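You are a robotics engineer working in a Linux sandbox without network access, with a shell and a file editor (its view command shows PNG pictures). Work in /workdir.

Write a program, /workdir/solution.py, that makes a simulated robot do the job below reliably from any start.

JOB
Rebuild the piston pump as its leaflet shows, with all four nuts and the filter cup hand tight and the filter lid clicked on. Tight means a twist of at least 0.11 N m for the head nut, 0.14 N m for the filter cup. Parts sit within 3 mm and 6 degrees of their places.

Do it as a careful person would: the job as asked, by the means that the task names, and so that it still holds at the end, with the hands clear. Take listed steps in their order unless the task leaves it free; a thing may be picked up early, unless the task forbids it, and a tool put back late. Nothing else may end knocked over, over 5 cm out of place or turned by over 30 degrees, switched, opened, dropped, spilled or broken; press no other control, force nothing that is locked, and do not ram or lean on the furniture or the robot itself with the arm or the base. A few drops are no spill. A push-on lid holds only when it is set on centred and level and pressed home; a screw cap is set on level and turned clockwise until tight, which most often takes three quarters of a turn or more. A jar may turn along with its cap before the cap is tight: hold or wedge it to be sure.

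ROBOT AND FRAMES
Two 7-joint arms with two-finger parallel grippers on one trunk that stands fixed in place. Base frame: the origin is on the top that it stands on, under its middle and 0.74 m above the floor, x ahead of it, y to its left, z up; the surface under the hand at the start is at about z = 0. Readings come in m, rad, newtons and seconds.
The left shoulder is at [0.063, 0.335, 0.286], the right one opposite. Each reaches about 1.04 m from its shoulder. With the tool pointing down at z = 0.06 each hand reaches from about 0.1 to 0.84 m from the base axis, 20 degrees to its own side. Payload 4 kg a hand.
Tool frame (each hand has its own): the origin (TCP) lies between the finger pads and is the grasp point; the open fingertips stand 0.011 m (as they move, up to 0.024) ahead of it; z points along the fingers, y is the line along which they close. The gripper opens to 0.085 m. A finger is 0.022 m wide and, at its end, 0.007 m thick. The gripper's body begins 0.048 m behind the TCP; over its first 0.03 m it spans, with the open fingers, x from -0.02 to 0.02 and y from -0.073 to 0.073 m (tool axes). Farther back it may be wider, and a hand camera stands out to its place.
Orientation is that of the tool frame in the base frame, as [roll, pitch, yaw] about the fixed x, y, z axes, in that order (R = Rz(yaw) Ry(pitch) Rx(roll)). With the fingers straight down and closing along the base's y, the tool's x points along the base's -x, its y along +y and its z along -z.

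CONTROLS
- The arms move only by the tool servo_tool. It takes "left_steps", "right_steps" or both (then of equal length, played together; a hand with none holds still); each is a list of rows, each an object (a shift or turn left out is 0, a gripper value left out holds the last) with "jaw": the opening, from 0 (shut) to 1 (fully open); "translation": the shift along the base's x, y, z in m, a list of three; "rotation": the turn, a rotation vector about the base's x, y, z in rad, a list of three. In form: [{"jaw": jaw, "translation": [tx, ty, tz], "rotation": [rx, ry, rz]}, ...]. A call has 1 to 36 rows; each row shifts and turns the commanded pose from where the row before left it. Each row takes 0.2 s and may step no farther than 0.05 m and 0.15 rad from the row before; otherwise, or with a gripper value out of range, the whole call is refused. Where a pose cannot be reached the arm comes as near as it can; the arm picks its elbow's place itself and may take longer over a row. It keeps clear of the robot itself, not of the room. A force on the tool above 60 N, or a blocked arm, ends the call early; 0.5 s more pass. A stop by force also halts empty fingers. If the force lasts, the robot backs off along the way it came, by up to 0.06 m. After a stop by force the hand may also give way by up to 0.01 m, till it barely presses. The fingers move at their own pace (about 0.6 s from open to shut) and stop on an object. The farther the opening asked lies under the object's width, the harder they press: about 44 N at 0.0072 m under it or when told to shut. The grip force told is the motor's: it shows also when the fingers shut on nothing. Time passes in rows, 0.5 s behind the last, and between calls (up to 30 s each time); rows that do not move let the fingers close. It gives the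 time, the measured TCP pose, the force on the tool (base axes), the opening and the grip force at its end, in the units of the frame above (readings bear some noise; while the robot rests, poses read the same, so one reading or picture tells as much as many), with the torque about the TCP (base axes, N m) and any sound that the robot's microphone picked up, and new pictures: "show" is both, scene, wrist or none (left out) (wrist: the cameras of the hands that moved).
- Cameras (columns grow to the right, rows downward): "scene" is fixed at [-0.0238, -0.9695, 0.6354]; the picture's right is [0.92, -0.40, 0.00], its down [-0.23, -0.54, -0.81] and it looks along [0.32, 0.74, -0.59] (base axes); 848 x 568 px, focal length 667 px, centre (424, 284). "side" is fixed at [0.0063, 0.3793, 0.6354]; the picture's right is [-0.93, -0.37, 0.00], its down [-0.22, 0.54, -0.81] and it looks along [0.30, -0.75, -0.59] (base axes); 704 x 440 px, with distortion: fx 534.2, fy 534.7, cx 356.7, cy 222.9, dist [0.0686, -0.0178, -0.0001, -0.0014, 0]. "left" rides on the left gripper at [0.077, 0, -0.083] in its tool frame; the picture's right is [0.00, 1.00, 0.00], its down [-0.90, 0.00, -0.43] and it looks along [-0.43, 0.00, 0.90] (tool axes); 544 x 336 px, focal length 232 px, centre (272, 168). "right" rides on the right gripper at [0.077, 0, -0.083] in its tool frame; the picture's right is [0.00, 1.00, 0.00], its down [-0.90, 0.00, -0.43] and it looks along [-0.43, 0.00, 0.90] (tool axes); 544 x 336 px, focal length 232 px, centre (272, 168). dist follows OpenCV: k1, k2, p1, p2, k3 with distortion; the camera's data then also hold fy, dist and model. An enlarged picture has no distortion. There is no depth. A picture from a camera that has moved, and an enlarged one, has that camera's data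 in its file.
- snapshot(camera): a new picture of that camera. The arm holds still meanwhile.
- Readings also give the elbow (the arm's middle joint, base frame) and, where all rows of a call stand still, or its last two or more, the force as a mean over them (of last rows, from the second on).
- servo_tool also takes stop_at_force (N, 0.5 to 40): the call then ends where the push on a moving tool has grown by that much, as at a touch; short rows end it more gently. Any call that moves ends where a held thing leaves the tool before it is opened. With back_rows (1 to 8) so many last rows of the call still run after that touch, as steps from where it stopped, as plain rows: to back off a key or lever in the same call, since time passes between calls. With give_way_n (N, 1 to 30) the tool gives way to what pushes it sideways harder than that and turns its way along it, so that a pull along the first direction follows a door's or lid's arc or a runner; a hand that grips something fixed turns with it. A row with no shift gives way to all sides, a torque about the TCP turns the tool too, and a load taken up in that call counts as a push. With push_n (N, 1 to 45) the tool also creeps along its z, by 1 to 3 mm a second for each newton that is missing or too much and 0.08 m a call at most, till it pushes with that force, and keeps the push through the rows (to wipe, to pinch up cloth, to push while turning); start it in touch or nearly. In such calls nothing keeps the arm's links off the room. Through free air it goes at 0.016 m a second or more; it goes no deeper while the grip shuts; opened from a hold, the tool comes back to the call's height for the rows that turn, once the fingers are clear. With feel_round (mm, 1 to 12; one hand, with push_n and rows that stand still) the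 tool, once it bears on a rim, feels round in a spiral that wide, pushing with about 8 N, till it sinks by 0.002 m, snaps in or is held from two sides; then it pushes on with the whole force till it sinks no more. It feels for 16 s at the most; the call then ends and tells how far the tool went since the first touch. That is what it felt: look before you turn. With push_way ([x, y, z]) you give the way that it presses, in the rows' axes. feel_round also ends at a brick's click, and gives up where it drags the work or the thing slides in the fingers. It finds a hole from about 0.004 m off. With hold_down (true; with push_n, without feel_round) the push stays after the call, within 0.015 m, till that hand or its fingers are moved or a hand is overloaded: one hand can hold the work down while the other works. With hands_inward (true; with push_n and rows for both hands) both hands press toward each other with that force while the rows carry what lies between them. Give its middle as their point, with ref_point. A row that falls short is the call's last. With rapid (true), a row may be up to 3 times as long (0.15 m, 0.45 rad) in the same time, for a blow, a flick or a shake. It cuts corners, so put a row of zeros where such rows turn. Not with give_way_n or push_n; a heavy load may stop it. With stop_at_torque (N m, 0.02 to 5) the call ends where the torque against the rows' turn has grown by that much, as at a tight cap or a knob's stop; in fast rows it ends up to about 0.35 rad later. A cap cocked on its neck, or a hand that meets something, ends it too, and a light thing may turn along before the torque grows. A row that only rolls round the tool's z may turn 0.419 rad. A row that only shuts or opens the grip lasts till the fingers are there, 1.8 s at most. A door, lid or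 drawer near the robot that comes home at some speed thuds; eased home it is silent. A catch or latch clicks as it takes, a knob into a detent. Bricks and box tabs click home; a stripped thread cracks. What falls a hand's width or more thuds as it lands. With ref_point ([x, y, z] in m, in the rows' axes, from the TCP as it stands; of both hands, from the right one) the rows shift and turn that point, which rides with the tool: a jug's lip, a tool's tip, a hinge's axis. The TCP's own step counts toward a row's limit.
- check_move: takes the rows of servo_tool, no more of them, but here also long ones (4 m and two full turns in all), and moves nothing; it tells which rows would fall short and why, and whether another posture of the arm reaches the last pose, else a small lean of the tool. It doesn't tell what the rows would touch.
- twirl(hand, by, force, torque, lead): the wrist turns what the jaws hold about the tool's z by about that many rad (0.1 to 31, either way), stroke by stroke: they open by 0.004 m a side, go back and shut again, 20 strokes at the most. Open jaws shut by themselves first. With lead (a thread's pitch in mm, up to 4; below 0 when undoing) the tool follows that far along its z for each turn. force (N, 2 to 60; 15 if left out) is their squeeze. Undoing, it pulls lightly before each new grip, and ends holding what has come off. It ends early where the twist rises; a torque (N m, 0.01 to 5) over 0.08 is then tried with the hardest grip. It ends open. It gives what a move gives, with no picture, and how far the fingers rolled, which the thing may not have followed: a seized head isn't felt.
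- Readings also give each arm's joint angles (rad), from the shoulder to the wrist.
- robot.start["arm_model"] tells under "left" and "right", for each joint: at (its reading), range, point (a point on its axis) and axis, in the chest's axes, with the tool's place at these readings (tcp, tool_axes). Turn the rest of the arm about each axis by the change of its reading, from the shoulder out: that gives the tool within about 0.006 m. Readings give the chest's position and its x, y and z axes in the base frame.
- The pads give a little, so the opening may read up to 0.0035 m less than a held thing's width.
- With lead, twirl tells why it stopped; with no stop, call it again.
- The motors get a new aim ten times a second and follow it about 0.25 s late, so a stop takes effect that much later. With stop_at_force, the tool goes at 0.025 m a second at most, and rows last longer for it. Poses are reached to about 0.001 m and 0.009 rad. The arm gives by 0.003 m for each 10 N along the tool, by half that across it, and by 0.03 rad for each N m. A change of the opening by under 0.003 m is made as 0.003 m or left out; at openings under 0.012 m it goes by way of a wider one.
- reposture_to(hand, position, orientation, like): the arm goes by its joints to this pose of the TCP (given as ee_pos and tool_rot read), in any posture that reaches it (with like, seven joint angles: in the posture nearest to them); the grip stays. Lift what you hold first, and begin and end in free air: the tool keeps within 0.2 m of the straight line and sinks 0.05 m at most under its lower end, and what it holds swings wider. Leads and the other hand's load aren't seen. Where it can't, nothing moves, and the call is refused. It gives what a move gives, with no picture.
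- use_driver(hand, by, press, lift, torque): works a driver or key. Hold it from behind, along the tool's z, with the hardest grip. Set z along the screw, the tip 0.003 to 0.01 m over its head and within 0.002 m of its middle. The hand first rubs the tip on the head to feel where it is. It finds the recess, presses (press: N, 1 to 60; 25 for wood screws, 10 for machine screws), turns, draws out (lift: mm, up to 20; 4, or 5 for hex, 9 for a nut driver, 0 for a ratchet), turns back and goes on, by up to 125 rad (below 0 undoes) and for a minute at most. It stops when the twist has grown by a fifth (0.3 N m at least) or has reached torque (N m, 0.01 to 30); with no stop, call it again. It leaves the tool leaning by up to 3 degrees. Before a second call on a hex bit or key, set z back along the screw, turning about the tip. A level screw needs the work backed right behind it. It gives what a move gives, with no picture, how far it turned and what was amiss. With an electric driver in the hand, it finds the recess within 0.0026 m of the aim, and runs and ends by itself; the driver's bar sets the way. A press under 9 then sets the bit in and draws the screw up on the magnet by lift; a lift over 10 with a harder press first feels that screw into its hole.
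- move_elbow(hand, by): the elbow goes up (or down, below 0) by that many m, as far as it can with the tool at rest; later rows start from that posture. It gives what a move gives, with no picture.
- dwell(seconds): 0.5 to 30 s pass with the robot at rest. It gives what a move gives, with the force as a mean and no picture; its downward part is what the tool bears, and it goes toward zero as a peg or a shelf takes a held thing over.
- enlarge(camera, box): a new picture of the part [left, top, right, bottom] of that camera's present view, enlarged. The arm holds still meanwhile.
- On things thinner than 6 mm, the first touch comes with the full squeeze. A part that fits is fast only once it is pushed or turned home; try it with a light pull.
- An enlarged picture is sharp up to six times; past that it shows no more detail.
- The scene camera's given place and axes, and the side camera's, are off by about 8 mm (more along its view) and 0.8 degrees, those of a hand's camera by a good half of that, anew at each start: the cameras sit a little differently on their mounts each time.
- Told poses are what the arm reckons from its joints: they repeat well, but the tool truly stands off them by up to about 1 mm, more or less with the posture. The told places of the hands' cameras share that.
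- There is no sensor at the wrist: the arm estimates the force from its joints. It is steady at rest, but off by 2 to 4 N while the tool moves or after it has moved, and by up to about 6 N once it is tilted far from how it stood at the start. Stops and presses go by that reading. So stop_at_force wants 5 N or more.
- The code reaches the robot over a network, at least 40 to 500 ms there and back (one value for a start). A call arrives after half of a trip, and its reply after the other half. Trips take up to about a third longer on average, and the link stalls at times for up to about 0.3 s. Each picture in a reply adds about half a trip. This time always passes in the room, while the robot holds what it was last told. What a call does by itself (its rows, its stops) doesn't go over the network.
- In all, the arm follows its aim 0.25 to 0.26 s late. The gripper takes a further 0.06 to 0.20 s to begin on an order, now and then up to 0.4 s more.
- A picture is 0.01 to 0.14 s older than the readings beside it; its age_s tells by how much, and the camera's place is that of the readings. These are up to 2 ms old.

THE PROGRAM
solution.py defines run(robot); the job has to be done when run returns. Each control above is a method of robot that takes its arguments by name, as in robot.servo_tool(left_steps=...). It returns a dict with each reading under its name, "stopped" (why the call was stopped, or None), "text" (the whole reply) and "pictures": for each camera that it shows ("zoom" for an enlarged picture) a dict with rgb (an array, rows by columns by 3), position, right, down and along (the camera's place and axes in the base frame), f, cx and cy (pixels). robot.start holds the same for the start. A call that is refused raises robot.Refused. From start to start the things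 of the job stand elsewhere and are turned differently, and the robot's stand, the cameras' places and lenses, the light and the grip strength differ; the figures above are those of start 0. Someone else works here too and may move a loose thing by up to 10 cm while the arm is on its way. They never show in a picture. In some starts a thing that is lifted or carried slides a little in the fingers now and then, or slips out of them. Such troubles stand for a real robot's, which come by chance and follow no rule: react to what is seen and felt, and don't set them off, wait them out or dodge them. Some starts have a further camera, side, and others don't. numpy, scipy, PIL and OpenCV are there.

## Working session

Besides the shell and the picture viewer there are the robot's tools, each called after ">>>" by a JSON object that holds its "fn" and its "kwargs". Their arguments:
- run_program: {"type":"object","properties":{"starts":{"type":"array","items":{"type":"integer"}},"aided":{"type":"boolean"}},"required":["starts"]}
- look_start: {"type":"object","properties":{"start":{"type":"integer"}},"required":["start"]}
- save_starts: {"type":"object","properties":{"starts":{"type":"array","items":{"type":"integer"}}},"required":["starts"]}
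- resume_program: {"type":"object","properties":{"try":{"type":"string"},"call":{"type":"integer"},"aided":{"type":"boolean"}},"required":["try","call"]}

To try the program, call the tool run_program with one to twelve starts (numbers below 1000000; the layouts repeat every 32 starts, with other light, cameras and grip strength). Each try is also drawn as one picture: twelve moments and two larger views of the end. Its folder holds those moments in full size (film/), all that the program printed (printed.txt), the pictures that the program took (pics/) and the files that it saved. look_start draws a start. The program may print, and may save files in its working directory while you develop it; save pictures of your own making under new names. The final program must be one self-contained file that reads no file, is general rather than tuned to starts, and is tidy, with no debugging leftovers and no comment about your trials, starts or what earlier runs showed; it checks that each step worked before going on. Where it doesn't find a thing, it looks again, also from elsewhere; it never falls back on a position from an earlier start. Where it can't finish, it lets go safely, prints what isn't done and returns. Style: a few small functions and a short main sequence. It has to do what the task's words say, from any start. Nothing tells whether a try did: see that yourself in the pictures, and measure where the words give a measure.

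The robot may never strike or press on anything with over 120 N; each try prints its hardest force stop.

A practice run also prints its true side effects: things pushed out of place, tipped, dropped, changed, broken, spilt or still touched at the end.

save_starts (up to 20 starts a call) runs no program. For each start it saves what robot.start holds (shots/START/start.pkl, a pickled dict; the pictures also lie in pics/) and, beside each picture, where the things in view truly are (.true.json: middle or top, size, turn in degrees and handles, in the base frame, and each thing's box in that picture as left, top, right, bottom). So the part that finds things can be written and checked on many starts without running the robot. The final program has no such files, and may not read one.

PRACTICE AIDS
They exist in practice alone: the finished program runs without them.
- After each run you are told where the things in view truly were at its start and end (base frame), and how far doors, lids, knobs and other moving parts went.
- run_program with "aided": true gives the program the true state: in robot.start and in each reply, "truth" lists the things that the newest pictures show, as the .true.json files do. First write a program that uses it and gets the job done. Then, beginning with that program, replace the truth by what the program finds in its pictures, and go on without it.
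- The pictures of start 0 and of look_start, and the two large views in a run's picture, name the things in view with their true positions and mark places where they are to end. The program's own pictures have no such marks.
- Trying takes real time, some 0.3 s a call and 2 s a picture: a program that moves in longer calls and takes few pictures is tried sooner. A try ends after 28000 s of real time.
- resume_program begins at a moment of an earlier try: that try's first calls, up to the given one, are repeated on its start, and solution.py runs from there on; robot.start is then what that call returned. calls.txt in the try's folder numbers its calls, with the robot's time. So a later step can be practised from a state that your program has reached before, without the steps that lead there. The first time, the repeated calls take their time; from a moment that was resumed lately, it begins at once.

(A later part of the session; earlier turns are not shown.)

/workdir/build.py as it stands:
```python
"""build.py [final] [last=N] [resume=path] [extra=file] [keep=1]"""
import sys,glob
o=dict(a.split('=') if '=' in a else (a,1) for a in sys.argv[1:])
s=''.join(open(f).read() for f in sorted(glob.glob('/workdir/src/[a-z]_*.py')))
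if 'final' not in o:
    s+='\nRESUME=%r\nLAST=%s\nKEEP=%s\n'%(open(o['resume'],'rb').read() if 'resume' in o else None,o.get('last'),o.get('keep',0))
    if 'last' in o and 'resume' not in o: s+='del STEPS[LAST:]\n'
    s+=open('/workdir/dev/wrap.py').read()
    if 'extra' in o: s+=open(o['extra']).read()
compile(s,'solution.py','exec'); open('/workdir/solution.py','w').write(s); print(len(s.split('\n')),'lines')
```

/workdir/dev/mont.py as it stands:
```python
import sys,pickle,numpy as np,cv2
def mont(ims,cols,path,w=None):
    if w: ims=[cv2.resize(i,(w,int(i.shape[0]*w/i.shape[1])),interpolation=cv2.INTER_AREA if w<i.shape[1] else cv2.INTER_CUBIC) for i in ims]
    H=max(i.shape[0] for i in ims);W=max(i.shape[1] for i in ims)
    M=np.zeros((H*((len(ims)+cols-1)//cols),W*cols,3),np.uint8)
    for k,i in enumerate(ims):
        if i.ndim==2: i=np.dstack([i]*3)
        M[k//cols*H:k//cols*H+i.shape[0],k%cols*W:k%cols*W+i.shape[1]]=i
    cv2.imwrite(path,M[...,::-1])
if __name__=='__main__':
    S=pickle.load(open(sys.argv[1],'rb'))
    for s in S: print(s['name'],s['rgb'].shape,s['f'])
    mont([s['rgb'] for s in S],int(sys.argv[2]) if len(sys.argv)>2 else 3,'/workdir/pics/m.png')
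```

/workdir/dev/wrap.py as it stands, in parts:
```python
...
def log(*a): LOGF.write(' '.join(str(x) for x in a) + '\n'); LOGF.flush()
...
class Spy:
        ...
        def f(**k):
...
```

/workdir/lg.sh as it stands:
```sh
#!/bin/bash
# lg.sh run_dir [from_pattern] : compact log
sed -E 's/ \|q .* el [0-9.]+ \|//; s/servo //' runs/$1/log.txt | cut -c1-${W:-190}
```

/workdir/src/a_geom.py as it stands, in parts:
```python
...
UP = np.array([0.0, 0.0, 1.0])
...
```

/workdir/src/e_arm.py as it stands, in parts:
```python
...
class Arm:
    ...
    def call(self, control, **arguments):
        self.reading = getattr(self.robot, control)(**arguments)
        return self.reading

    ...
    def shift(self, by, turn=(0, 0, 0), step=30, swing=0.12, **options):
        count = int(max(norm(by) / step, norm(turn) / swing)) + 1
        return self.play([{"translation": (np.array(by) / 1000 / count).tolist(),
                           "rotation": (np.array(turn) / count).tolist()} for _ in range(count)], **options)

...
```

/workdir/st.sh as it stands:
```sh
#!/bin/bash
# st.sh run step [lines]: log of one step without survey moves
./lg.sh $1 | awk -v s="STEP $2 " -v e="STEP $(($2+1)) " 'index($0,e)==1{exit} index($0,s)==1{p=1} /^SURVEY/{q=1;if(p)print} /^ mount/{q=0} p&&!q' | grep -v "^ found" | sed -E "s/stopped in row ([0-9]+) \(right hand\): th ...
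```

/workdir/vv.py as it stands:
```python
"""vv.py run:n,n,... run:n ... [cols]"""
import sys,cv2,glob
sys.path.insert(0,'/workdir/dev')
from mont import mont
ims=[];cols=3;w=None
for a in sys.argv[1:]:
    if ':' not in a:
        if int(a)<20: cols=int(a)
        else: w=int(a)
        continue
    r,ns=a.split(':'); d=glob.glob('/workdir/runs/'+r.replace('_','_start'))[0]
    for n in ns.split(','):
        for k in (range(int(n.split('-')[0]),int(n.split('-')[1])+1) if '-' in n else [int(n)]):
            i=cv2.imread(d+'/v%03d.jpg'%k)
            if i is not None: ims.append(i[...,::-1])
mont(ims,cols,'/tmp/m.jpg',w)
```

```bash
cd /workdir && W=260 ./st.sh 025_start75 10 400 | cut -c1-120 | awk 'NR>22 && NR<62'; echo ...;  W=260 ./st.sh 025_start75 10 400 | cut -c1-120 | tail -22; W=260 ./st.sh 025_start75 12 50 | cut -c1-140
```

```text
 fit 112 measure_load [281.69 -53.65 142.09] yaw -90.4 tilt [0.09 0.18] score 0.58
 fit measure_load(free) [281.62 -53.7 142.1 ] yaw -89.9 tilt [0.3 0.31] score 0.59
 fit measure_load(free) [281.61 -53.69 142.09] yaw -89.9 tilt [0.33 0.35] score 0.59
 #399 729.7 1 [280.1 -53.6 176.6] F [0.2, -0.3, -2.1] Mz 0.0 w 49.9 41.1
 fit 113 measure_load [280.95 -52.79 142.81] yaw -89.7 tilt [-0.53 0.17] score 0.58
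 fit measure_load(free) [280.82 -52.83 142.82] yaw -88.9 tilt [-0.13 0.27] score 0.59
 fit measure_load(free) [280.82 -52.81 142.8 ] yaw -89.2 tilt [-0.15 0.3 ] score 0.59
 #401 731.0 1 [280.6 -54.4 176.4] F [1.2, 1.0, -2.2] Mz 0.15 w 49.9 41.7
 #402 733.5 9 sf7 [280.9 -54. 168. ] F [1.3, 0.5, -1.0] Mz 0.37 w 49.9 41.9
 #403 734.8 3 sf7 [280.6 -54.2 166.8] F [0.8, 1.3, 1.7] Mz 0.37 w 49.9 41.2
 fit 114 measure_load [281.42 -53.07 132.92] yaw -89.2 tilt [-0.21 -0.25] score 0.55
 fit measure_load(free) [281.29 -53.11 132.91] yaw -88.8 tilt [ 0.17 -0.05] score 0.57
 fit measure_load(free) [281.28 -53.08 132.88] yaw -92.4 tilt [ 0.22 -0.06] score 0.57
 #405 736.7 2 [280.7 -54. 165.5] F [1.2, 1.8, 0.1] Mz 0.2 w 58.9 0.1
 #406 737.8 2 [280.5 -54.5 214.2] F [1.9, 0.0, -2.6] Mz -0.02 w 58.9 0.1
 fit 115 measure_pump [281.32 -53.23 1.67] yaw 90.0 tilt [0. 0.] score 0.49
 fit 116 seen_on_pump [281.24 -53.27 132.88] yaw 91.0 tilt [0. 0.] score 0.67
 #408 746.3 36 [281.2 -53.5 214.4] F [1.2, 1.3, -2.5] Mz 0.12 w 58.9 0.0
 #409 747.2 1 [281.1 -53.6 214.4] F [1.9, 1.1, -1.3] Mz 0.05 w 58.9 0.1
 #410 749.7 1 sf12 [281.3 -52.7 169.7] F [1.2, 0.2, -0.1] Mz 0.21 w 58.9 0.1
 #411 751.2 2 [281.5 -53.3 171.2] F [1.2, -0.5, 2.8] Mz 0.12 w 49.9 41.6
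 #412 757.0 26 st0.35 [281. -53.2 169.8] F [1.3, -0.1, -1.8] Mz 0.19 w 49.9 41.7
 #413 758.3 2 [281. -53.2 169.8] F [1.6, 0.4, -1.4] Mz 0.12 w 58.9 0.0
 #414 764.2 26 [280.8 -52.6 170.1] F [2.5, -0.7, -1.8] Mz 0.06 w 58.9 0.0
 #415 765.7 2 [281. -53. 170.7] F [3.7, -1.8, 0.3] Mz 0.17 w 49.6 42.1
 #416 771.6 26 st0.35 [281. -52.9 169.7] F [1.4, 0.7, -1.6] Mz 0.05 w 49.6 42.0
 #417 772.9 2 [281.1 -52.9 169.7] F [1.6, 0.8, -1.4] Mz 0.05 w 58.3 0.2
 #418 778.8 26 [281.3 -52.7 168.5] F [0.5, 0.8, -2.3] Mz 0.13 w 58.3 0.0
 #419 780.1 2 [281.6 -53.1 168.2] F [1.8, -0.3, -0.9] Mz -0.05 w 49.3 40.1
 #420 785.9 26 st0.35 [279.7 -54.3 167.3] F [2.7, -0.7, -1.5] Mz 0.1 w 49.3 40.1 STOP14 torque
 #421 790.0 13 st0.35 [279.9 -54. 167.2] F [2.2, 0.8, -1.1] Mz 0.05 w 49.3 40.2
 #422 791.3 2 [279.9 -53.9 167.1] F [1.3, 0.3, -1.5] Mz 0.15 w 58.0 0.1
 #423 797.2 26 [282.9 -54.5 167.3] F [-0.3, 1.1, -1.8] Mz 0.11 w 58.0 0.0
 #424 798.7 2 [282.8 -54.3 167.7] F [-1.3, 2.9, 0.0] Mz 0.11 w 49.6 41.6
 #425 800.8 7 st0.35 [282.3 -55.6 167.4] F [0.8, -1.5, -0.6] Mz 0.24 w 49.6 41.6
 #426 802.3 4 st0.35 [281.2 -56. 167.3] F [-0.6, -4.3, 1.4] Mz 0.18 w 49.6 42.1
 #427 804.0 4 st0.35 [279.6 -55.5 167.3] F [-2.9, -2.8, 1.9] Mz 0.4 w 49.6 41.9
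 #428 805.0 4 st0.35 [280.7 -54.5 167.1] F [2.5, 3.5, -0.2] Mz 0.01 w 49.9 42.1 STOP2 torque
 #429 806.1 4 st0.35 [279. -56. 167.3] F [-2.0, -2.7, 1.4] Mz -0.19 w 48.7 41.7 STOP3 torque
...
 #491 888.1 4 st0.35 [279.9 -54.3 165.5] F [2.3, 0.4, 0.3] Mz -0.18 w 49.3 41.7 STOP3 torque
 #492 889.3 4 st0.35 [279.4 -54.1 165.4] F [-0.3, 1.1, -0.4] Mz -0.07 w 49.6 41.8 STOP3 torque
 #493 890.5 4 st0.35 [279.5 -53.9 165.4] F [0.0, 0.8, -1.9] Mz -0.23 w 49.9 42.3 STOP3 torque
 #494 891.6 4 st0.35 [279.4 -53.8 165.4] F [0.1, 0.4, -1.2] Mz -0.18 w 49.3 42.0 STOP3 torque
 #495 892.7 4 st0.35 [278.2 -52.5 165.3] F [0.2, 2.3, -1.6] Mz 0.12 w 49.6 41.8 STOP3 torque
 #496 893.8 4 st0.35 [278.8 -52.9 165.6] F [2.6, 1.2, -1.7] Mz 0.04 w 49.9 42.2 STOP2 torque
 #497 894.9 4 st0.35 [278.5 -52.5 165.5] F [0.7, 0.7, -0.5] Mz 0.03 w 49.3 41.7 STOP3 torque
 #498 896.1 4 st0.35 [278.6 -51.2 165.6] F [0.0, 3.3, -0.6] Mz -0.13 w 49.6 41.4 STOP3 torque
 #499 897.3 4 st0.35 [279.1 -51.4 165.6] F [2.5, 0.1, -0.7] Mz -0.1 w 49.9 42.3 STOP3 torque
 #500 898.4 4 st0.35 [279.3 -50.6 165.6] F [1.4, 1.6, -0.7] Mz 0.0 w 49.6 41.8 STOP3 torque
 #501 899.5 4 st0.35 [279.2 -48.8 165.8] F [0.7, 3.5, -1.6] Mz 0.03 w 49.6 42.1 STOP3 torque
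 #502 900.7 4 st0.35 [280.1 -49.1 165.7] F [1.9, 0.6, -1.7] Mz 0.0 w 49.9 41.7 STOP3 torque
 #503 901.8 4 st0.35 [280.7 -48.5 166. ] F [0.8, -0.1, -0.3] Mz -0.17 w 49.3 41.2 STOP3 torque
 #504 903.0 4 st0.35 [282.1 -47.2 165.9] F [2.9, 3.7, -1.6] Mz 0.23 w 49.6 41.7 STOP3 torque
 #505 904.1 4 st0.35 [283.4 -45. 166.2] F [2.5, 3.8, -0.7] Mz 0.05 w 49.9 41.7 STOP3 torque
 #506 905.3 4 st0.35 [285.8 -42.4 167. ] F [2.6, 4.3, -1.0] Mz -0.05 w 48.7 40.2 STOP3 torque
 #507 906.4 4 st0.35 [289.1 -40.6 167.8] F [3.7, 5.5, -0.5] Mz 0.15 w 47.3 31.1 STOP3 torque
 #508 908.3 4 st0.35 [302.5 -40.6 171.7] F [11.3, 2.6, -4.1] Mz 0.48 w 39.1 1.6 stopped in row 4 (right hand): the held 
 #509 910.4 2 [304.6 -41.1 170.9] F [0.6, 1.1, -0.2] Mz 0.17 w 58.0 0.0
 #510 911.6 2 [297.2 -41.1 216.3] F [0.7, 1.1, -0.5] Mz -0.01 w 58.0 0.0
 fit 117 measure_pump [280.82 -53.41 2.25] yaw 89.6 tilt [0. 0.] score 0.49
 fit 118 seen_on_pump [279.81 -53.93 127.5 ] yaw 89.9 tilt [0. 0.] score 0.70
STEP 12 filter lid call 558 real 1732
 #560 967.9 12 [ 369.4 -334.1 201.2] F [2.0, 1.7, -1.0] Mz -0.1 w 69.6 0.0
 #561 973.4 3 sf14 [ 370. -334.2 82.1] F [1.1, 1.0, -0.3] Mz 0.31 w 69.6 0.0
 fit hover filter lid [ 370.16 -334.64 0. ] yaw 1.3 tilt [0. 0.] moved [ 0.34 -0.49 0. ] score 0.72
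 fit 143 recognise [ 370.22 -334.44 0.49] yaw 1.3 tilt [0. 0.] score 0.77
 #564 975.4 2 [ 369.7 -336. 47.1] F [1.7, 0.9, -0.1] Mz -0.02 w 69.6 0.1
 #565 977.3 6 sf8 [ 369.3 -335.9 22.5] F [0.8, 1.8, -0.4] Mz 0.32 w 69.6 0.1
 #566 978.8 2 [ 369.2 -335.9 22.6] F [0.7, 1.8, -0.4] Mz 0.31 w 56.0 40.4
 #567 980.1 3 [ 369.8 -335.6 62.8] F [0.7, 1.1, -1.9] Mz 0.03 w 56.0 40.3
 #568 982.9 10 [ 279.3 -113.2 206.5] F [1.9, 1.9, -0.9] Mz 0.22 w 56.0 40.4
 fit 144 measure_load [ 280.05 -111.93 184.39] yaw 89.8 tilt [0.21 0.4 ] score 0.73
 fit measure_load(free) [ 280. -112.09 184.23] yaw 89.6 tilt [0.51 0.74] score 0.76
 fit 145 measure_pump [280.95 -53.51 1.81] yaw 89.7 tilt [0. 0.] score 0.47
 #571 984.8 2 [280.9 -54.9 204.9] F [0.6, 0.9, -1.5] Mz 0.08 w 56.0 40.5
 #572 986.3 1 sf10 [280.5 -55.3 185.6] F [0.0, 1.9, -1.3] Mz 0.17 w 56.0 40.0
 fit 146 measure_load [280.99 -53.78 163.48] yaw 89.6 tilt [-0.37 -0.17] score 0.67
 fit measure_load(free) [280.9 -53.87 163.42] yaw 89.3 tilt [0.19 0.05] score 0.71
 #574 989.2 9 sf7 [281.3 -55. 180.9] F [-0.2, 0.4, 0.7] Mz 0.14 w 56.0 40.4 STOP9 force
 fit 147 measure_load [281.26 -53.42 158.58] yaw 88.6 tilt [-0.34 -0.13] score 0.67
 fit measure_load(free) [281.18 -53.5 158.52] yaw 88.2 tilt [0.16 0.08] score 0.70
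 #576 994.6 2 {'push_n': 9, 'feel_round': 3, 'push_way': [0, 0, -1]} [279.2 -54.5 175.5] F [1.9, 0.9, 0.5] Mz 0.25 w 56.0 40.0 the right too
 #577 995.5 1 sf7 [279.2 -54.5 175.5] F [1.5, 0.7, 2.3] Mz 0.24 w 56.0 40.0
 fit 148 measure_load [279.72 -53.21 152.9 ] yaw 87.6 tilt [-0.72 0.27] score 0.67
 fit measure_load(free) [279.66 -53.11 153.02] yaw 86.2 tilt [-0.17 0.15] score 0.69
 #579 997.2 2 [279.3 -54.6 174.5] F [1.8, 1.3, 0.5] Mz 0.34 w 65.3 0.1
 #580 998.5 3 [278.9 -54.7 240.4] F [0.6, 0.7, -2.9] Mz -0.09 w 65.3 0.1
 fit 149 measure_pump [280.59 -53.02 1.52] yaw 89.6 tilt [0. 0.] score 0.45
 fit 150 seen_on_pump [280.03 -53.07 152.93] yaw 90.3 tilt [0. 0.] score 0.78
 #582 1000.4 1 [280.1 -53.4 206.1] F [1.0, 1.1, -0.7] Mz 0.09 w 0.0 33.4
 #583 1004.7 19 sf32 [280.6 -53.3 194.5] F [1.1, -0.1, 1.0] Mz 0.18 w 0.0 31.8 STOP18 force
 #584 1006.1 4 [280.3 -53.3 209.6] F [0.2, 1.5, -2.7] Mz -0.03 w 0.0 33.3
 #585 1010.6 19 sf40 [280.8 -53. 194.3] F [-4.3, -5.9, 34.8] Mz 0.25 w 0.0 31.9
 #586 1012.1 4 [280.6 -53.2 194.6] F [0.2, 1.0, 1.3] Mz 0.29 w 0.0 34.8
PRINT Trying again: the lid did not click.
 #587 1013.2 2 [280.1 -53.2 239.6] F [1.9, 0.0, -1.9] Mz 0.0 w 0.0 34.2
 fit 151 measure_pump [280.56 -53.64 0.95] yaw 89.7 tilt [0. 0.] score 0.45
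 fit 152 seen_on_pump [279.91 -53.06 152.94] yaw 89.1 tilt [0. 0.] score 0.76
 #589 1014.6 1 [280.5 -53.1 206.8] F [1.4, 0.4, -0.2] Mz 0.36 w 0.0 33.8
 #590 1018.8 19 sf32 [280.5 -53. 194.5] F [0.9, 0.2, 2.1] Mz 0.26 w 0.0 33.6 STOP18 force
 #591 1020.3 4 [280.2 -53.2 209.3] F [1.4, 1.3, -2.4] Mz -0.18 w 0.0 33.5
 #592 1024.8 19 sf40 [280.6 -53. 194.2] F [-4.6, -5.9, 33.9] Mz 0.26 w 0.0 31.8
 #593 1026.3 4 [280.6 -53.2 194.4] F [0.8, 0.8, 0.4] Mz 0.28 w 0.0 34.2
PRINT Trying again: the lid did not click.
 #594 1027.4 2 [280.4 -52.8 239.1] F [0.5, 1.2, -1.9] Mz 0.04 w 0.0 33.5
 fit 153 measure_pump [280.68 -53.1 0.92] yaw 89.5 tilt [0. 0.] score 0.44
 fit 154 seen_on_pump [280.15 -52.96 152.9 ] yaw 88.6 tilt [0. 0.] score 0.78
 #596 1028.8 1 [280.2 -53.2 206.5] F [0.7, 0.4, -0.4] Mz 0.16 w 0.0 33.9
 #597 1033.1 19 sf32 [279.9 -53.5 194.5] F [0.1, 2.1, 1.5] Mz 0.24 w 0.0 32.4 STOP18 force
 #598 1034.6 4 [279.9 -53.1 209.6] F [0.8, 1.4, -1.6] Mz -0.13 w 0.0 34.0
 #599 1039.1 19 sf40 [279.8 -53.3 194.3] F [-4.1, -5.5, 34.1] Mz 0.42 w 0.0 32.0
```

```bash
cd /workdir && grep -h "heard" runs/025_*/log.txt | sed -E 's/\|q .* el [0-9.]+ \|//' | cut -c1-420; echo; grep -h "feel_round" runs/025_*/log.txt | sed -E 's/.*el [0-9.]+ \|//' | cut -c1-300 | sed -E 's/the right tool went since the first touch//' | head -40
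```

```text
  #60 108.0 servo 2  [420.7  80.9 100.8] F [-1.3, -0.4, 0.7] Mz -0.2 w 48.5 0.0  heard: thud
  #576 994.6 servo 2 {'push_n': 9, 'feel_round': 3, 'push_way': [0, 0, -1]} [279.2 -54.5 175.5] F [1.9, 0.9, 0.5] Mz 0.25 w 56.0 40.0  the right tool went since the first touch: [-0.0018, 0.0002, -0.0053] heard: snap stopped in row 2 (right hand): it sank and bears again, or is held from two sides; the commanded pose is now the measured one

 : [-0.0011, 0.0032, -0.0003]
 : [0.0021, -0.0002, -0.0005]
 : [-0.0038, -0.0009, -0.0001]
 : [0.0019, -0.0026, -0.0002]
 : [-0.001, 0.0015, -0.0058] stopped in row 2 (right hand): it sank and bears again, or is held from two sides; the commanded pose is now the measured one
 : [-0.0003, -0.0008, -0.0053] stopped in row 2 (right hand): it sank and bears again, or is held from two sides; the commanded pose is now the measured one
 : [-0.0033, -0.0038, 0.0002] stopped in row 2 (right hand): it sank and bears again, or is held from two sides; the commanded pose is now the measured one
 : [0.0043, -0.0001, 0.0004] stopped in row 2 (right hand): it sank and bears again, or is held from two sides; the commanded pose is now the measured one
 : [-0.0023, -0.0039, 0.0]
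 : [-0.001, 0.003, 0.0004]
 : [-0.0002, 0.0035, -0.004] stopped in row 2 (right hand): it sank and bears again, or is held from two sides; the commanded pose is now the measured one
 : [-0.0003, -0.0022, -0.004] stopped in row 2 (right hand): it sank and bears again, or is held from two sides; the commanded pose is now the measured one
 : [-0.0008, -0.0018, -0.0059] stopped in row 2 (right hand): it sank and bears again, or is held from two sides; the commanded pose is now the measured one
 : [-0.0005, -0.0005, -0.0053] stopped in row 2 (right hand): it sank and bears again, or is held from two sides; the commanded pose is now the measured one
 : [-0.0018, 0.0002, -0.0053] heard: snap stopped in row 2 (right hand): it sank and bears again, or is held from two sides; the commanded pose is now the measured one
```

```bash
cd /workdir && W=260 ./st.sh 025_start67 1 30 | cut -c1-200; W=260 ./st.sh 025_start72 2 40 | cut -c1-220; python vv.py 025_67:9-12 025_72:19-22 4
```

```text
STEP 1 piston call 54 real 121
 #56 103.1 5 [421.3 82.6 167.7] F [-0.7, -1.4, -0.9] Mz -0.28 w 48.5 0.1
 #57 105.1 1 sf14 [421. 82.7 136.6] F [-1.2, -0.4, 0.6] Mz -0.15 w 48.5 0.1
 fit hover piston [420.58 82.24 0. ] yaw -3.1 tilt [0. 0.] moved [-0.76 -0.37 0. ] score 0.56
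 fit 9 recognise [420.61 81.97 0.62] yaw -3.1 tilt [0. 0.] score 0.58
 #60 108.0 2 [420.7 80.9 100.8] F [-1.3, -0.4, 0.7] Mz -0.2 w 48.5 0.0 heard: thud
 #61 110.0 6 sf8 [420.7 80.8 75.7] F [-0.3, -0.1, -0.7] Mz -0.12 w 48.5 0.0
 #62 111.4 2 [420.7 81.1 76.1] F [-0.4, -0.2, -0.9] Mz -0.15 w 24.4 0.1
 #63 112.9 2 [420.7 81.1 76. ] F [-0.5, -0.2, -0.7] Mz -0.13 w 48.5 0.0
 #64 114.2 3 [419.9 81.2 135.9] F [-0.7, 0.1, -1.1] Mz -0.2 w 48.5 0.0
 #66 117.9 11 [421.3 82.3 171.4] F [-0.6, -0.3, -1.0] Mz -0.14 w 48.5 0.0
 #67 120.0 1 sf14 [420.4 82.2 135.7] F [-0.9, 0.4, 0.6] Mz -0.06 w 48.5 0.1
 fit hover piston [409.77 85.27 11.5 ] yaw -0.3 tilt [0. 0.] moved [-10.81 3.03 11.5 ] score 0.10
 fit 10 recognise [409.54 85.32 10.74] yaw -0.3 tilt [0. 0.] score 0.10
PRINT Trying again: the piston is not where it was seen.
 #69 122.2 2 [420.6 82.1 136.3] F [-1.0, 0.2, 0.5] Mz -0.07 w 85.1 0.1
SURVEY
 mount [ 1.69 -2.63 -4.81] [-2.24 1.36 1.51] pump [281.26 -53.73 -0. ] yaw 90.2 tilt [0. 0.]
 #94 176.6 35 [365.3 140.1 163. ] F [-0.8, -1.3, -0.3] Mz -0.02 w 49.2 0.1
 #95 179.1 1 sf14 [364.7 141.8 137.4] F [-1.2, -1.1, -0.4] Mz -0.22 w 49.2 0.0
 fit hover piston [360.6 138.22 0. ] yaw -3.4 tilt [0. 0.] moved [-4.98 -2.57 0. ] score 0.12
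 fit 11 recognise [360.76 138.06 0.28] yaw -3.8 tilt [0. 0.] score 0.12
PRINT Trying again: the piston is not where it was seen.
 #97 181.1 2 [364.8 141.6 137.1] F [-1.1, -1.1, -0.2] Mz -0.21 w 85.1 0.1
SURVEY
 mount [ 1.69 -2.63 -4.81] [-2.24 1.36 1.51] pump [281.35 -53.91 -0. ] yaw 90.3 tilt [0. 0.]
 #122 233.6 24 [428.7 -3.7 161.5] F [0.0, -0.2, -1.4] Mz -0.15 w 49.2 0.1
 #123 235.6 1 sf14 [427. -1.7 148.5] F [-0.3, -0.2, -0.5] Mz -0.23 w 49.2 0.0
 fit hover piston [424.25 -11.47 11.5 ] yaw 2.6 tilt [0. 0.] moved [-3.57 -9.18 0. ] score 0.24
 fit 12 recognise [424.3 -11.78 12.55] yaw 1.1 tilt [0. 0.] score 0.26
STEP 2 valve plate call 82 real 167
 #84 155.5 5 [410. 35.4 167.3] F [0.4, 1.0, -0.1] Mz -0.01 w 68.8 0.1
 #85 159.4 2 sf14 [408.4 36.4 93.2] F [0.7, -0.4, 1.2] Mz 0.04 w 68.4 0.0
 fit hover valve plate [409.29 35.42 11.5 ] yaw 73.1 tilt [0. 0.] moved [ 0.12 -0.75 0. ] score 0.76
 fit 19 recognise [409.38 35.66 12.17] yaw 73.1 tilt [0. 0.] score 0.86
 #88 161.8 2 [410. 36.5 58.1] F [0.3, 0.8, 2.0] Mz -0.06 w 68.4 0.0
 #89 163.9 6 sf8 [409.7 36.3 32.6] F [-0.6, -0.3, 1.4] Mz 0.1 w 68.4 0.1
 #90 165.5 2 [409.7 36.4 33.1] F [-0.7, -0.4, 2.0] Mz 0.08 w 56.0 21.8
 #91 167.0 3 [408.9 36.7 72.4] F [-0.2, 0.7, -2.0] Mz 0.0 w 56.0 21.5
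 #92 168.5 8 [410.4 34.3 170.7] F [-0.7, 1.8, 1.5] Mz -0.11 w 44.4 0.1 stopped in row 4 (right hand): the held thing left the tool; the commanded pose is now the measured one
PRINT Trying again: the valve plate left the fingers.
 #93 170.2 2 [410.5 34.4 170.9] F [-0.4, 1.8, 1.6] Mz -0.12 w 84.8 0.1
SURVEY
 mount [ 2.61 -0.48 3.52] [ 3.93 -1.09 -1.71] pump [280.15 -55.77 -0. ] yaw 89.9 tilt [0. 0.]
 #118 229.0 33 [415.7 35.7 161.4] F [-0.1, 1.2, 0.2] Mz -0.03 w 84.8 0.1
 #119 232.9 2 sf14 [415.3 35.5 86.6] F [0.4, 0.8, 1.0] Mz 0.1 w 84.8 0.2
 fit hover valve plate [415.59 35.61 11.5 ] yaw 70.3 tilt [0. 0.] moved [0.65 0.07 0. ] score 0.67
 fit 20 recognise [415.32 35.71 12.16] yaw 70.3 tilt [0. 0.] score 0.81
 #122 235.3 2 [416.3 36.6 52.2] F [-0.7, 1.7, 1.4] Mz 0.06 w 84.8 0.0
 #123 237.3 6 sf8 [416. 36.4 26.6] F [0.5, 0.7, 0.4] Mz -0.05 w 84.8 0.2
 #124 239.2 2 [416. 36.4 27.4] F [0.8, 0.0, 2.8] Mz 0.0 w 78.0 22.1
 #125 240.7 3 [415.9 35.9 66.3] F [0.2, -0.6, -1.7] Mz -0.18 w 78.0 22.2
 #126 242.8 6 [339.6 -55.2 166.3] F [1.1, 1.5, -1.0] Mz -0.05 w 78.0 21.8
 fit 21 measure_load [338.98 -55.99 150.51] yaw 89.5 tilt [-0.52 0.04] score 0.78
 fit measure_load(free) [338.92 -55.99 150.57] yaw 89.5 tilt [-0.36 0.03] score 0.78
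 fit 22 measure_pump [280.27 -55.73 -0.11] yaw 89.9 tilt [0. 0.] score 0.56
 #129 245.3 2 [281.3 -55.1 164.6] F [1.0, -0.1, -1.5] Mz -0.13 w 78.0 21.6
 #130 246.6 1 sf10 [281.2 -55.2 153.7] F [0.2, 0.6, -1.4] Mz 0.09 w 78.0 21.7
 fit 23 measure_load [280.79 -55.76 138.26] yaw 89.9 tilt [ 0.29 -0.21] score 0.80
 fit measure_load(free) [280.72 -55.76 138.34] yaw 89.9 tilt [ 0.48 -0.26] score 0.81
 #132 248.3 1 [281.1 -55.2 152.8] F [0.3, 1.5, -2.7] Mz 0.08 w 78.0 21.7
 fit 24 measure_load [280.54 -55.88 137.41] yaw 89.9 tilt [-0.23 -0.13] score 0.80
 fit measure_load(free) [280.45 -55.88 137.5 ] yaw 89.9 tilt [ 0.01 -0.22] score 0.82
 #134 251.6 9 sf7 [280.7 -54.9 145.2] F [0.4, 1.2, -1.5] Mz 0.01 w 78.0 21.8
 #135 253.8 7 sf12 [280.9 -54.6 112.2] F [-0.5, 0.2, -1.9] Mz -0.04 w 78.0 22.4
 #136 256.0 6 sf7 [281.2 -54.7 109.6] F [1.0, 0.3, -1.0] Mz 0.01 w 78.0 21.3 STOP6 force
 fit 25 measure_load [280.54 -55.31 94.31] yaw 89.8 tilt [-0.14 0.04] score 0.69
 fit measure_load(free) [280.53 -55.31 94.32] yaw 89.9 tilt [-0.11 -0.18] score 0.70
 #138 258.1 2 [281.3 -54.6 109.8] F [0.7, 0.8, 1.9] Mz -0.01 w 85.2 0.0
 #139 259.7 4 [280. -55.1 209.5] F [0.1, 0.5, 0.7] Mz -0.06 w 85.2 0.1
```

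View /tmp/m.jpg

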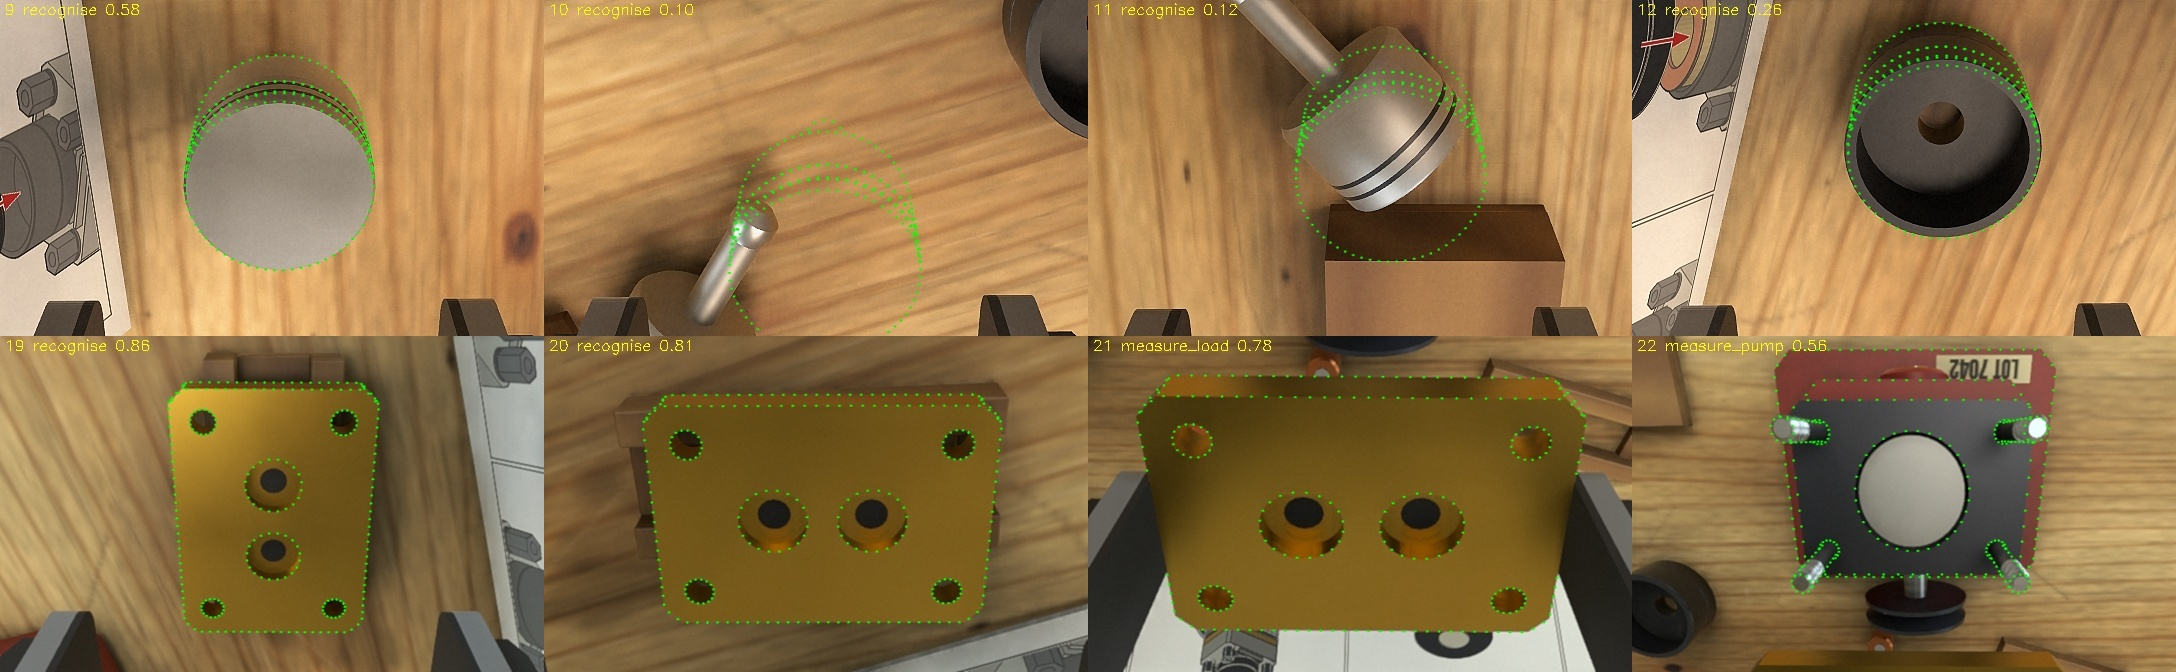

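```bash
cd /workdir && ls runs/025_start67 runs/025_start67/film | head -70 | tr '\n' ' '; sed -n 55,64p runs/025_start67/calls.txt | cut -c1-300
```

```text
runs/025_start67: calls.txt film film.png log.txt pics printed.txt solution.py state0.pkl state1.pkl survey1.pkl survey2.pkl survey3.pkl survey4.pkl survey5.pkl survey6.pkl v001.jpg v002.jpg v003.jpg v004.jpg v005.jpg v006.jpg v007.jpg v008.jpg v009.jpg v010.jpg v011.jpg v012.jpg v013.jpg v014.jpg v015.jpg  runs/025_start67/film: 00_0s.png 01_17s.png 02_40s.png 03_73s.png 04_96s.png 05_118s.png 06_146s.png 07_189s.png 08_240s.png 09_286s.png 10_368s.png 11_419s.png 55 100.6 s check_move
56 103.1 s servo_tool
57 105.1 s servo_tool
58 105.3 s enlarge
59 106.1 s check_move
60 108.0 s servo_tool
61 110.0 s servo_tool
62 111.4 s servo_tool
63 112.9 s servo_tool
64 114.2 s servo_tool
```

```bash
cd /workdir && cat > dev/x1.py <<'EOF'

def experiment(bench, step):
    arm = bench.arm; r = arm.robot
    def tr():
        z = r.enlarge(camera='scene', box=[250, 80, 650, 348]); cv2.imwrite('s%d.jpg' % r.n, z['pictures']['zoom']['rgb'][..., ::-1])
        z = r.enlarge(camera='right', box=[136, 52, 408, 220])
        for t in z.get('truth', []):
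            if 'piston' in t['name']: log('   ', {k: t[k] for k in t if k != 'box'})
    tr(); arm.call('dwell', seconds=3); tr()
    for k in range(6):
        arm.shift(-6 * UP); tr()
EOF
python build.py resume=runs/025_start67/state1.pkl extra=dev/x1.py
```

```text
1147 lines
```

>>> {"fn": "resume_program", "kwargs": {"try": "025_start67", "call": 58, "aided": true}}

```text
start 67: the program ran to its end; ended at 122 s after 24 calls; force stops 0; side effects: none; picture: runs/026_start67/film.png
truly, at the start (base frame, m): finned cylinder middle [0.407, -0.084, 0.022], turned -95.0 degrees; piston middle [0.42, 0.081, 0.033], turned 78.0 degrees; valve plate middle [0.259, 0.085, 0.016], turned -119.0 degrees; disc valve middle [0.144, 0.015, 0.008], turned -29.0 degrees; disc valve middle [0.145, -0.383, 0.008], turned 124.0 degrees; cylinder head middle [0.072, 0.134, 0.018], turned 162.0 degrees; pleated filter middle [0.363, -0.199, 0.013], turned -179.0 degrees; head nut middle [0.429, -0.153, 0.008], turned 166.0 degrees; head nut middle [0.373, -0.383, 0.008], turned -25.0 degrees; head nut middle [0.406, -0.278, 0.008], turned -166.0 degrees; head nut middle [0.424, -0.351, 0.008], turned 28.0 degrees; filter cup middle [0.416, 0.007, 0.015], turned -169.0 degrees; filter lid middle [0.289, -0.371, 0.009], turned 179.0 degrees; pump leaflet middle [0.564, -0.055, 0.133], turned -90.0 degrees; pump crankcase middle [0.288, -0.055, 0.067], turned -90.0 degrees; short plate rest middle [0.259, 0.085, 0.006], turned -119.0 degrees
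truly, at the end (base frame, m): finned cylinder middle [0.281, -0.055, 0.072], turned -90.0 degrees; piston middle [0.376, 0.129, 0.019], turned 42.0 degrees; valve plate middle [0.259, 0.085, 0.016], turned -119.0 degrees; disc valve middle [0.144, 0.015, 0.008], turned -29.0 degrees; disc valve middle [0.145, -0.383, 0.008], turned 124.0 degrees; cylinder head middle [0.072, 0.134, 0.018], turned 162.0 degrees; pleated filter middle [0.363, -0.199, 0.013], turned -179.0 degrees; head nut middle [0.429, -0.153, 0.008], turned 166.0 degrees; head nut middle [0.373, -0.383, 0.008], turned -25.0 degrees; head nut middle [0.406, -0.278, 0.008], turned -166.0 degrees; head nut middle [0.424, -0.351, 0.008], turned 28.0 degrees; filter cup middle [0.416, 0.007, 0.015], turned -169.0 degrees; filter lid middle [0.289, -0.371, 0.009], turned 179.0 degrees; piston block middle [0.345, 0.207, 0.016], turned -90.0 degrees; short plate rest middle [0.259, 0.085, 0.006], turned -119.0 degrees; pump leaflet middle [0.564, -0.055, 0.133], turned -90.0 degrees
```

```bash
cd /workdir && W=200 ./lg.sh 026_start67; cd runs/026_start67; python - <<'EOF'
import sys,glob,cv2
sys.path.insert(0,'/workdir/dev')
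from mont import mont
fs=sorted(glob.glob('s[0-9]*.jpg'),key=lambda f:int(f[1:-4]))
mont([cv2.imread(f)[...,::-1] for f in fs[:4]],2,'/tmp/m.jpg',700)
EOF
```

```text
  #1 106.6 dwell 0 {'seconds': 0.5} [420.8  82.5 136.9] F [-1.2, -0.2, 0.5] Mz -0.15 w 48.5 0.1
    {'name': 'piston', 'centre': [0.42, 0.081, 0.033], 'size': [0.038, 0.038, 0.066], 'yaw': 78.0, 'tilt': 0, 'foot_top_z': [0.0, 0.066]}
    {'name': 'piston block', 'centre': [0.345, 0.207, 0.016], 'size': [0.06, 0.06, 0.031], 'yaw': -90.0, 'tilt': 0, 'foot_top_z': [0.0, 0.031]}
  #4 111.0 dwell 0 {'seconds': 3} [420.8  82.4 136.9] F [-1.2, -0.3, 0.6] Mz -0.16 w 48.5 0.1
    {'name': 'piston', 'centre': [0.42, 0.081, 0.033], 'size': [0.038, 0.038, 0.066], 'yaw': 78.0, 'tilt': 0, 'foot_top_z': [0.0, 0.066]}
    {'name': 'piston block', 'centre': [0.345, 0.207, 0.016], 'size': [0.06, 0.06, 0.031], 'yaw': -90.0, 'tilt': 0, 'foot_top_z': [0.0, 0.031]}
  #7 112.7 1  [421.1  82.6 131.3] F [-0.7, -1.0, 0.6] Mz -0.24 w 48.5 0.0 heard: thud
    {'name': 'piston', 'centre': [0.376, 0.129, 0.019], 'size': [0.038, 0.038, 0.066], 'yaw': 42.0, 'tilt': 90, 'foot_top_z': [-0.007, 0.045]}
    {'name': 'piston block', 'centre': [0.345, 0.207, 0.016], 'size': [0.06, 0.06, 0.031], 'yaw': -90.0, 'tilt': 0, 'foot_top_z': [0.0, 0.031]}
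  #10 114.2 1  [421.2  82.8 124.9] F [-0.6, 0.3, 1.2] Mz -0.16 w 48.5 0.1
    {'name': 'piston', 'centre': [0.376, 0.129, 0.019], 'size': [0.038, 0.038, 0.066], 'yaw': 42.0, 'tilt': 90, 'foot_top_z': [-0.007, 0.045]}
    {'name': 'piston block', 'centre': [0.345, 0.207, 0.016], 'size': [0.06, 0.06, 0.031], 'yaw': -90.0, 'tilt': 0, 'foot_top_z': [0.0, 0.031]}
  #13 115.9 1  [420.6  82.5 118.6] F [0.5, 0.3, 0.3] Mz -0.04 w 48.5 0.0
    {'name': 'piston', 'centre': [0.376, 0.129, 0.019], 'size': [0.038, 0.038, 0.066], 'yaw': 42.0, 'tilt': 90, 'foot_top_z': [-0.007, 0.045]}
    {'name': 'piston block', 'centre': [0.345, 0.207, 0.016], 'size': [0.06, 0.06, 0.031], 'yaw': -90.0, 'tilt': 0, 'foot_top_z': [0.0, 0.031]}
  #16 117.4 1  [420.6  82.4 113. ] F [0.1, -0.1, 0.1] Mz -0.16 w 48.5 0.1
    {'name': 'piston', 'centre': [0.376, 0.129, 0.019], 'size': [0.038, 0.038, 0.066], 'yaw': 42.0, 'tilt': 90, 'foot_top_z': [-0.007, 0.045]}
    {'name': 'piston block', 'centre': [0.345, 0.207, 0.016], 'size': [0.06, 0.06, 0.031], 'yaw': -90.0, 'tilt': 0, 'foot_top_z': [0.0, 0.031]}
  #19 119.0 1  [421.3  82.9 107.2] F [-0.3, -0.2, -0.4] Mz -0.09 w 48.5 0.1
    {'name': 'piston', 'centre': [0.376, 0.129, 0.019], 'size': [0.038, 0.038, 0.066], 'yaw': 42.0, 'tilt': 90, 'foot_top_z': [-0.007, 0.045]}
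    {'name': 'piston block', 'centre': [0.345, 0.207, 0.016], 'size': [0.06, 0.06, 0.031], 'yaw': -90.0, 'tilt': 0, 'foot_top_z': [0.0, 0.031]}
  #22 121.3 1  [420.9  83.  100. ] F [0.0, -0.2, -0.5] Mz -0.25 w 48.5 0.0
    {'name': 'piston', 'centre': [0.376, 0.129, 0.019], 'size': [0.038, 0.038, 0.066], 'yaw': 42.0, 'tilt': 90, 'foot_top_z': [-0.007, 0.045]}
    {'name': 'piston block', 'centre': [0.345, 0.207, 0.016], 'size': [0.06, 0.06, 0.031], 'yaw': -90.0, 'tilt': 0, 'foot_top_z': [0.0, 0.031]}
END real 91
```

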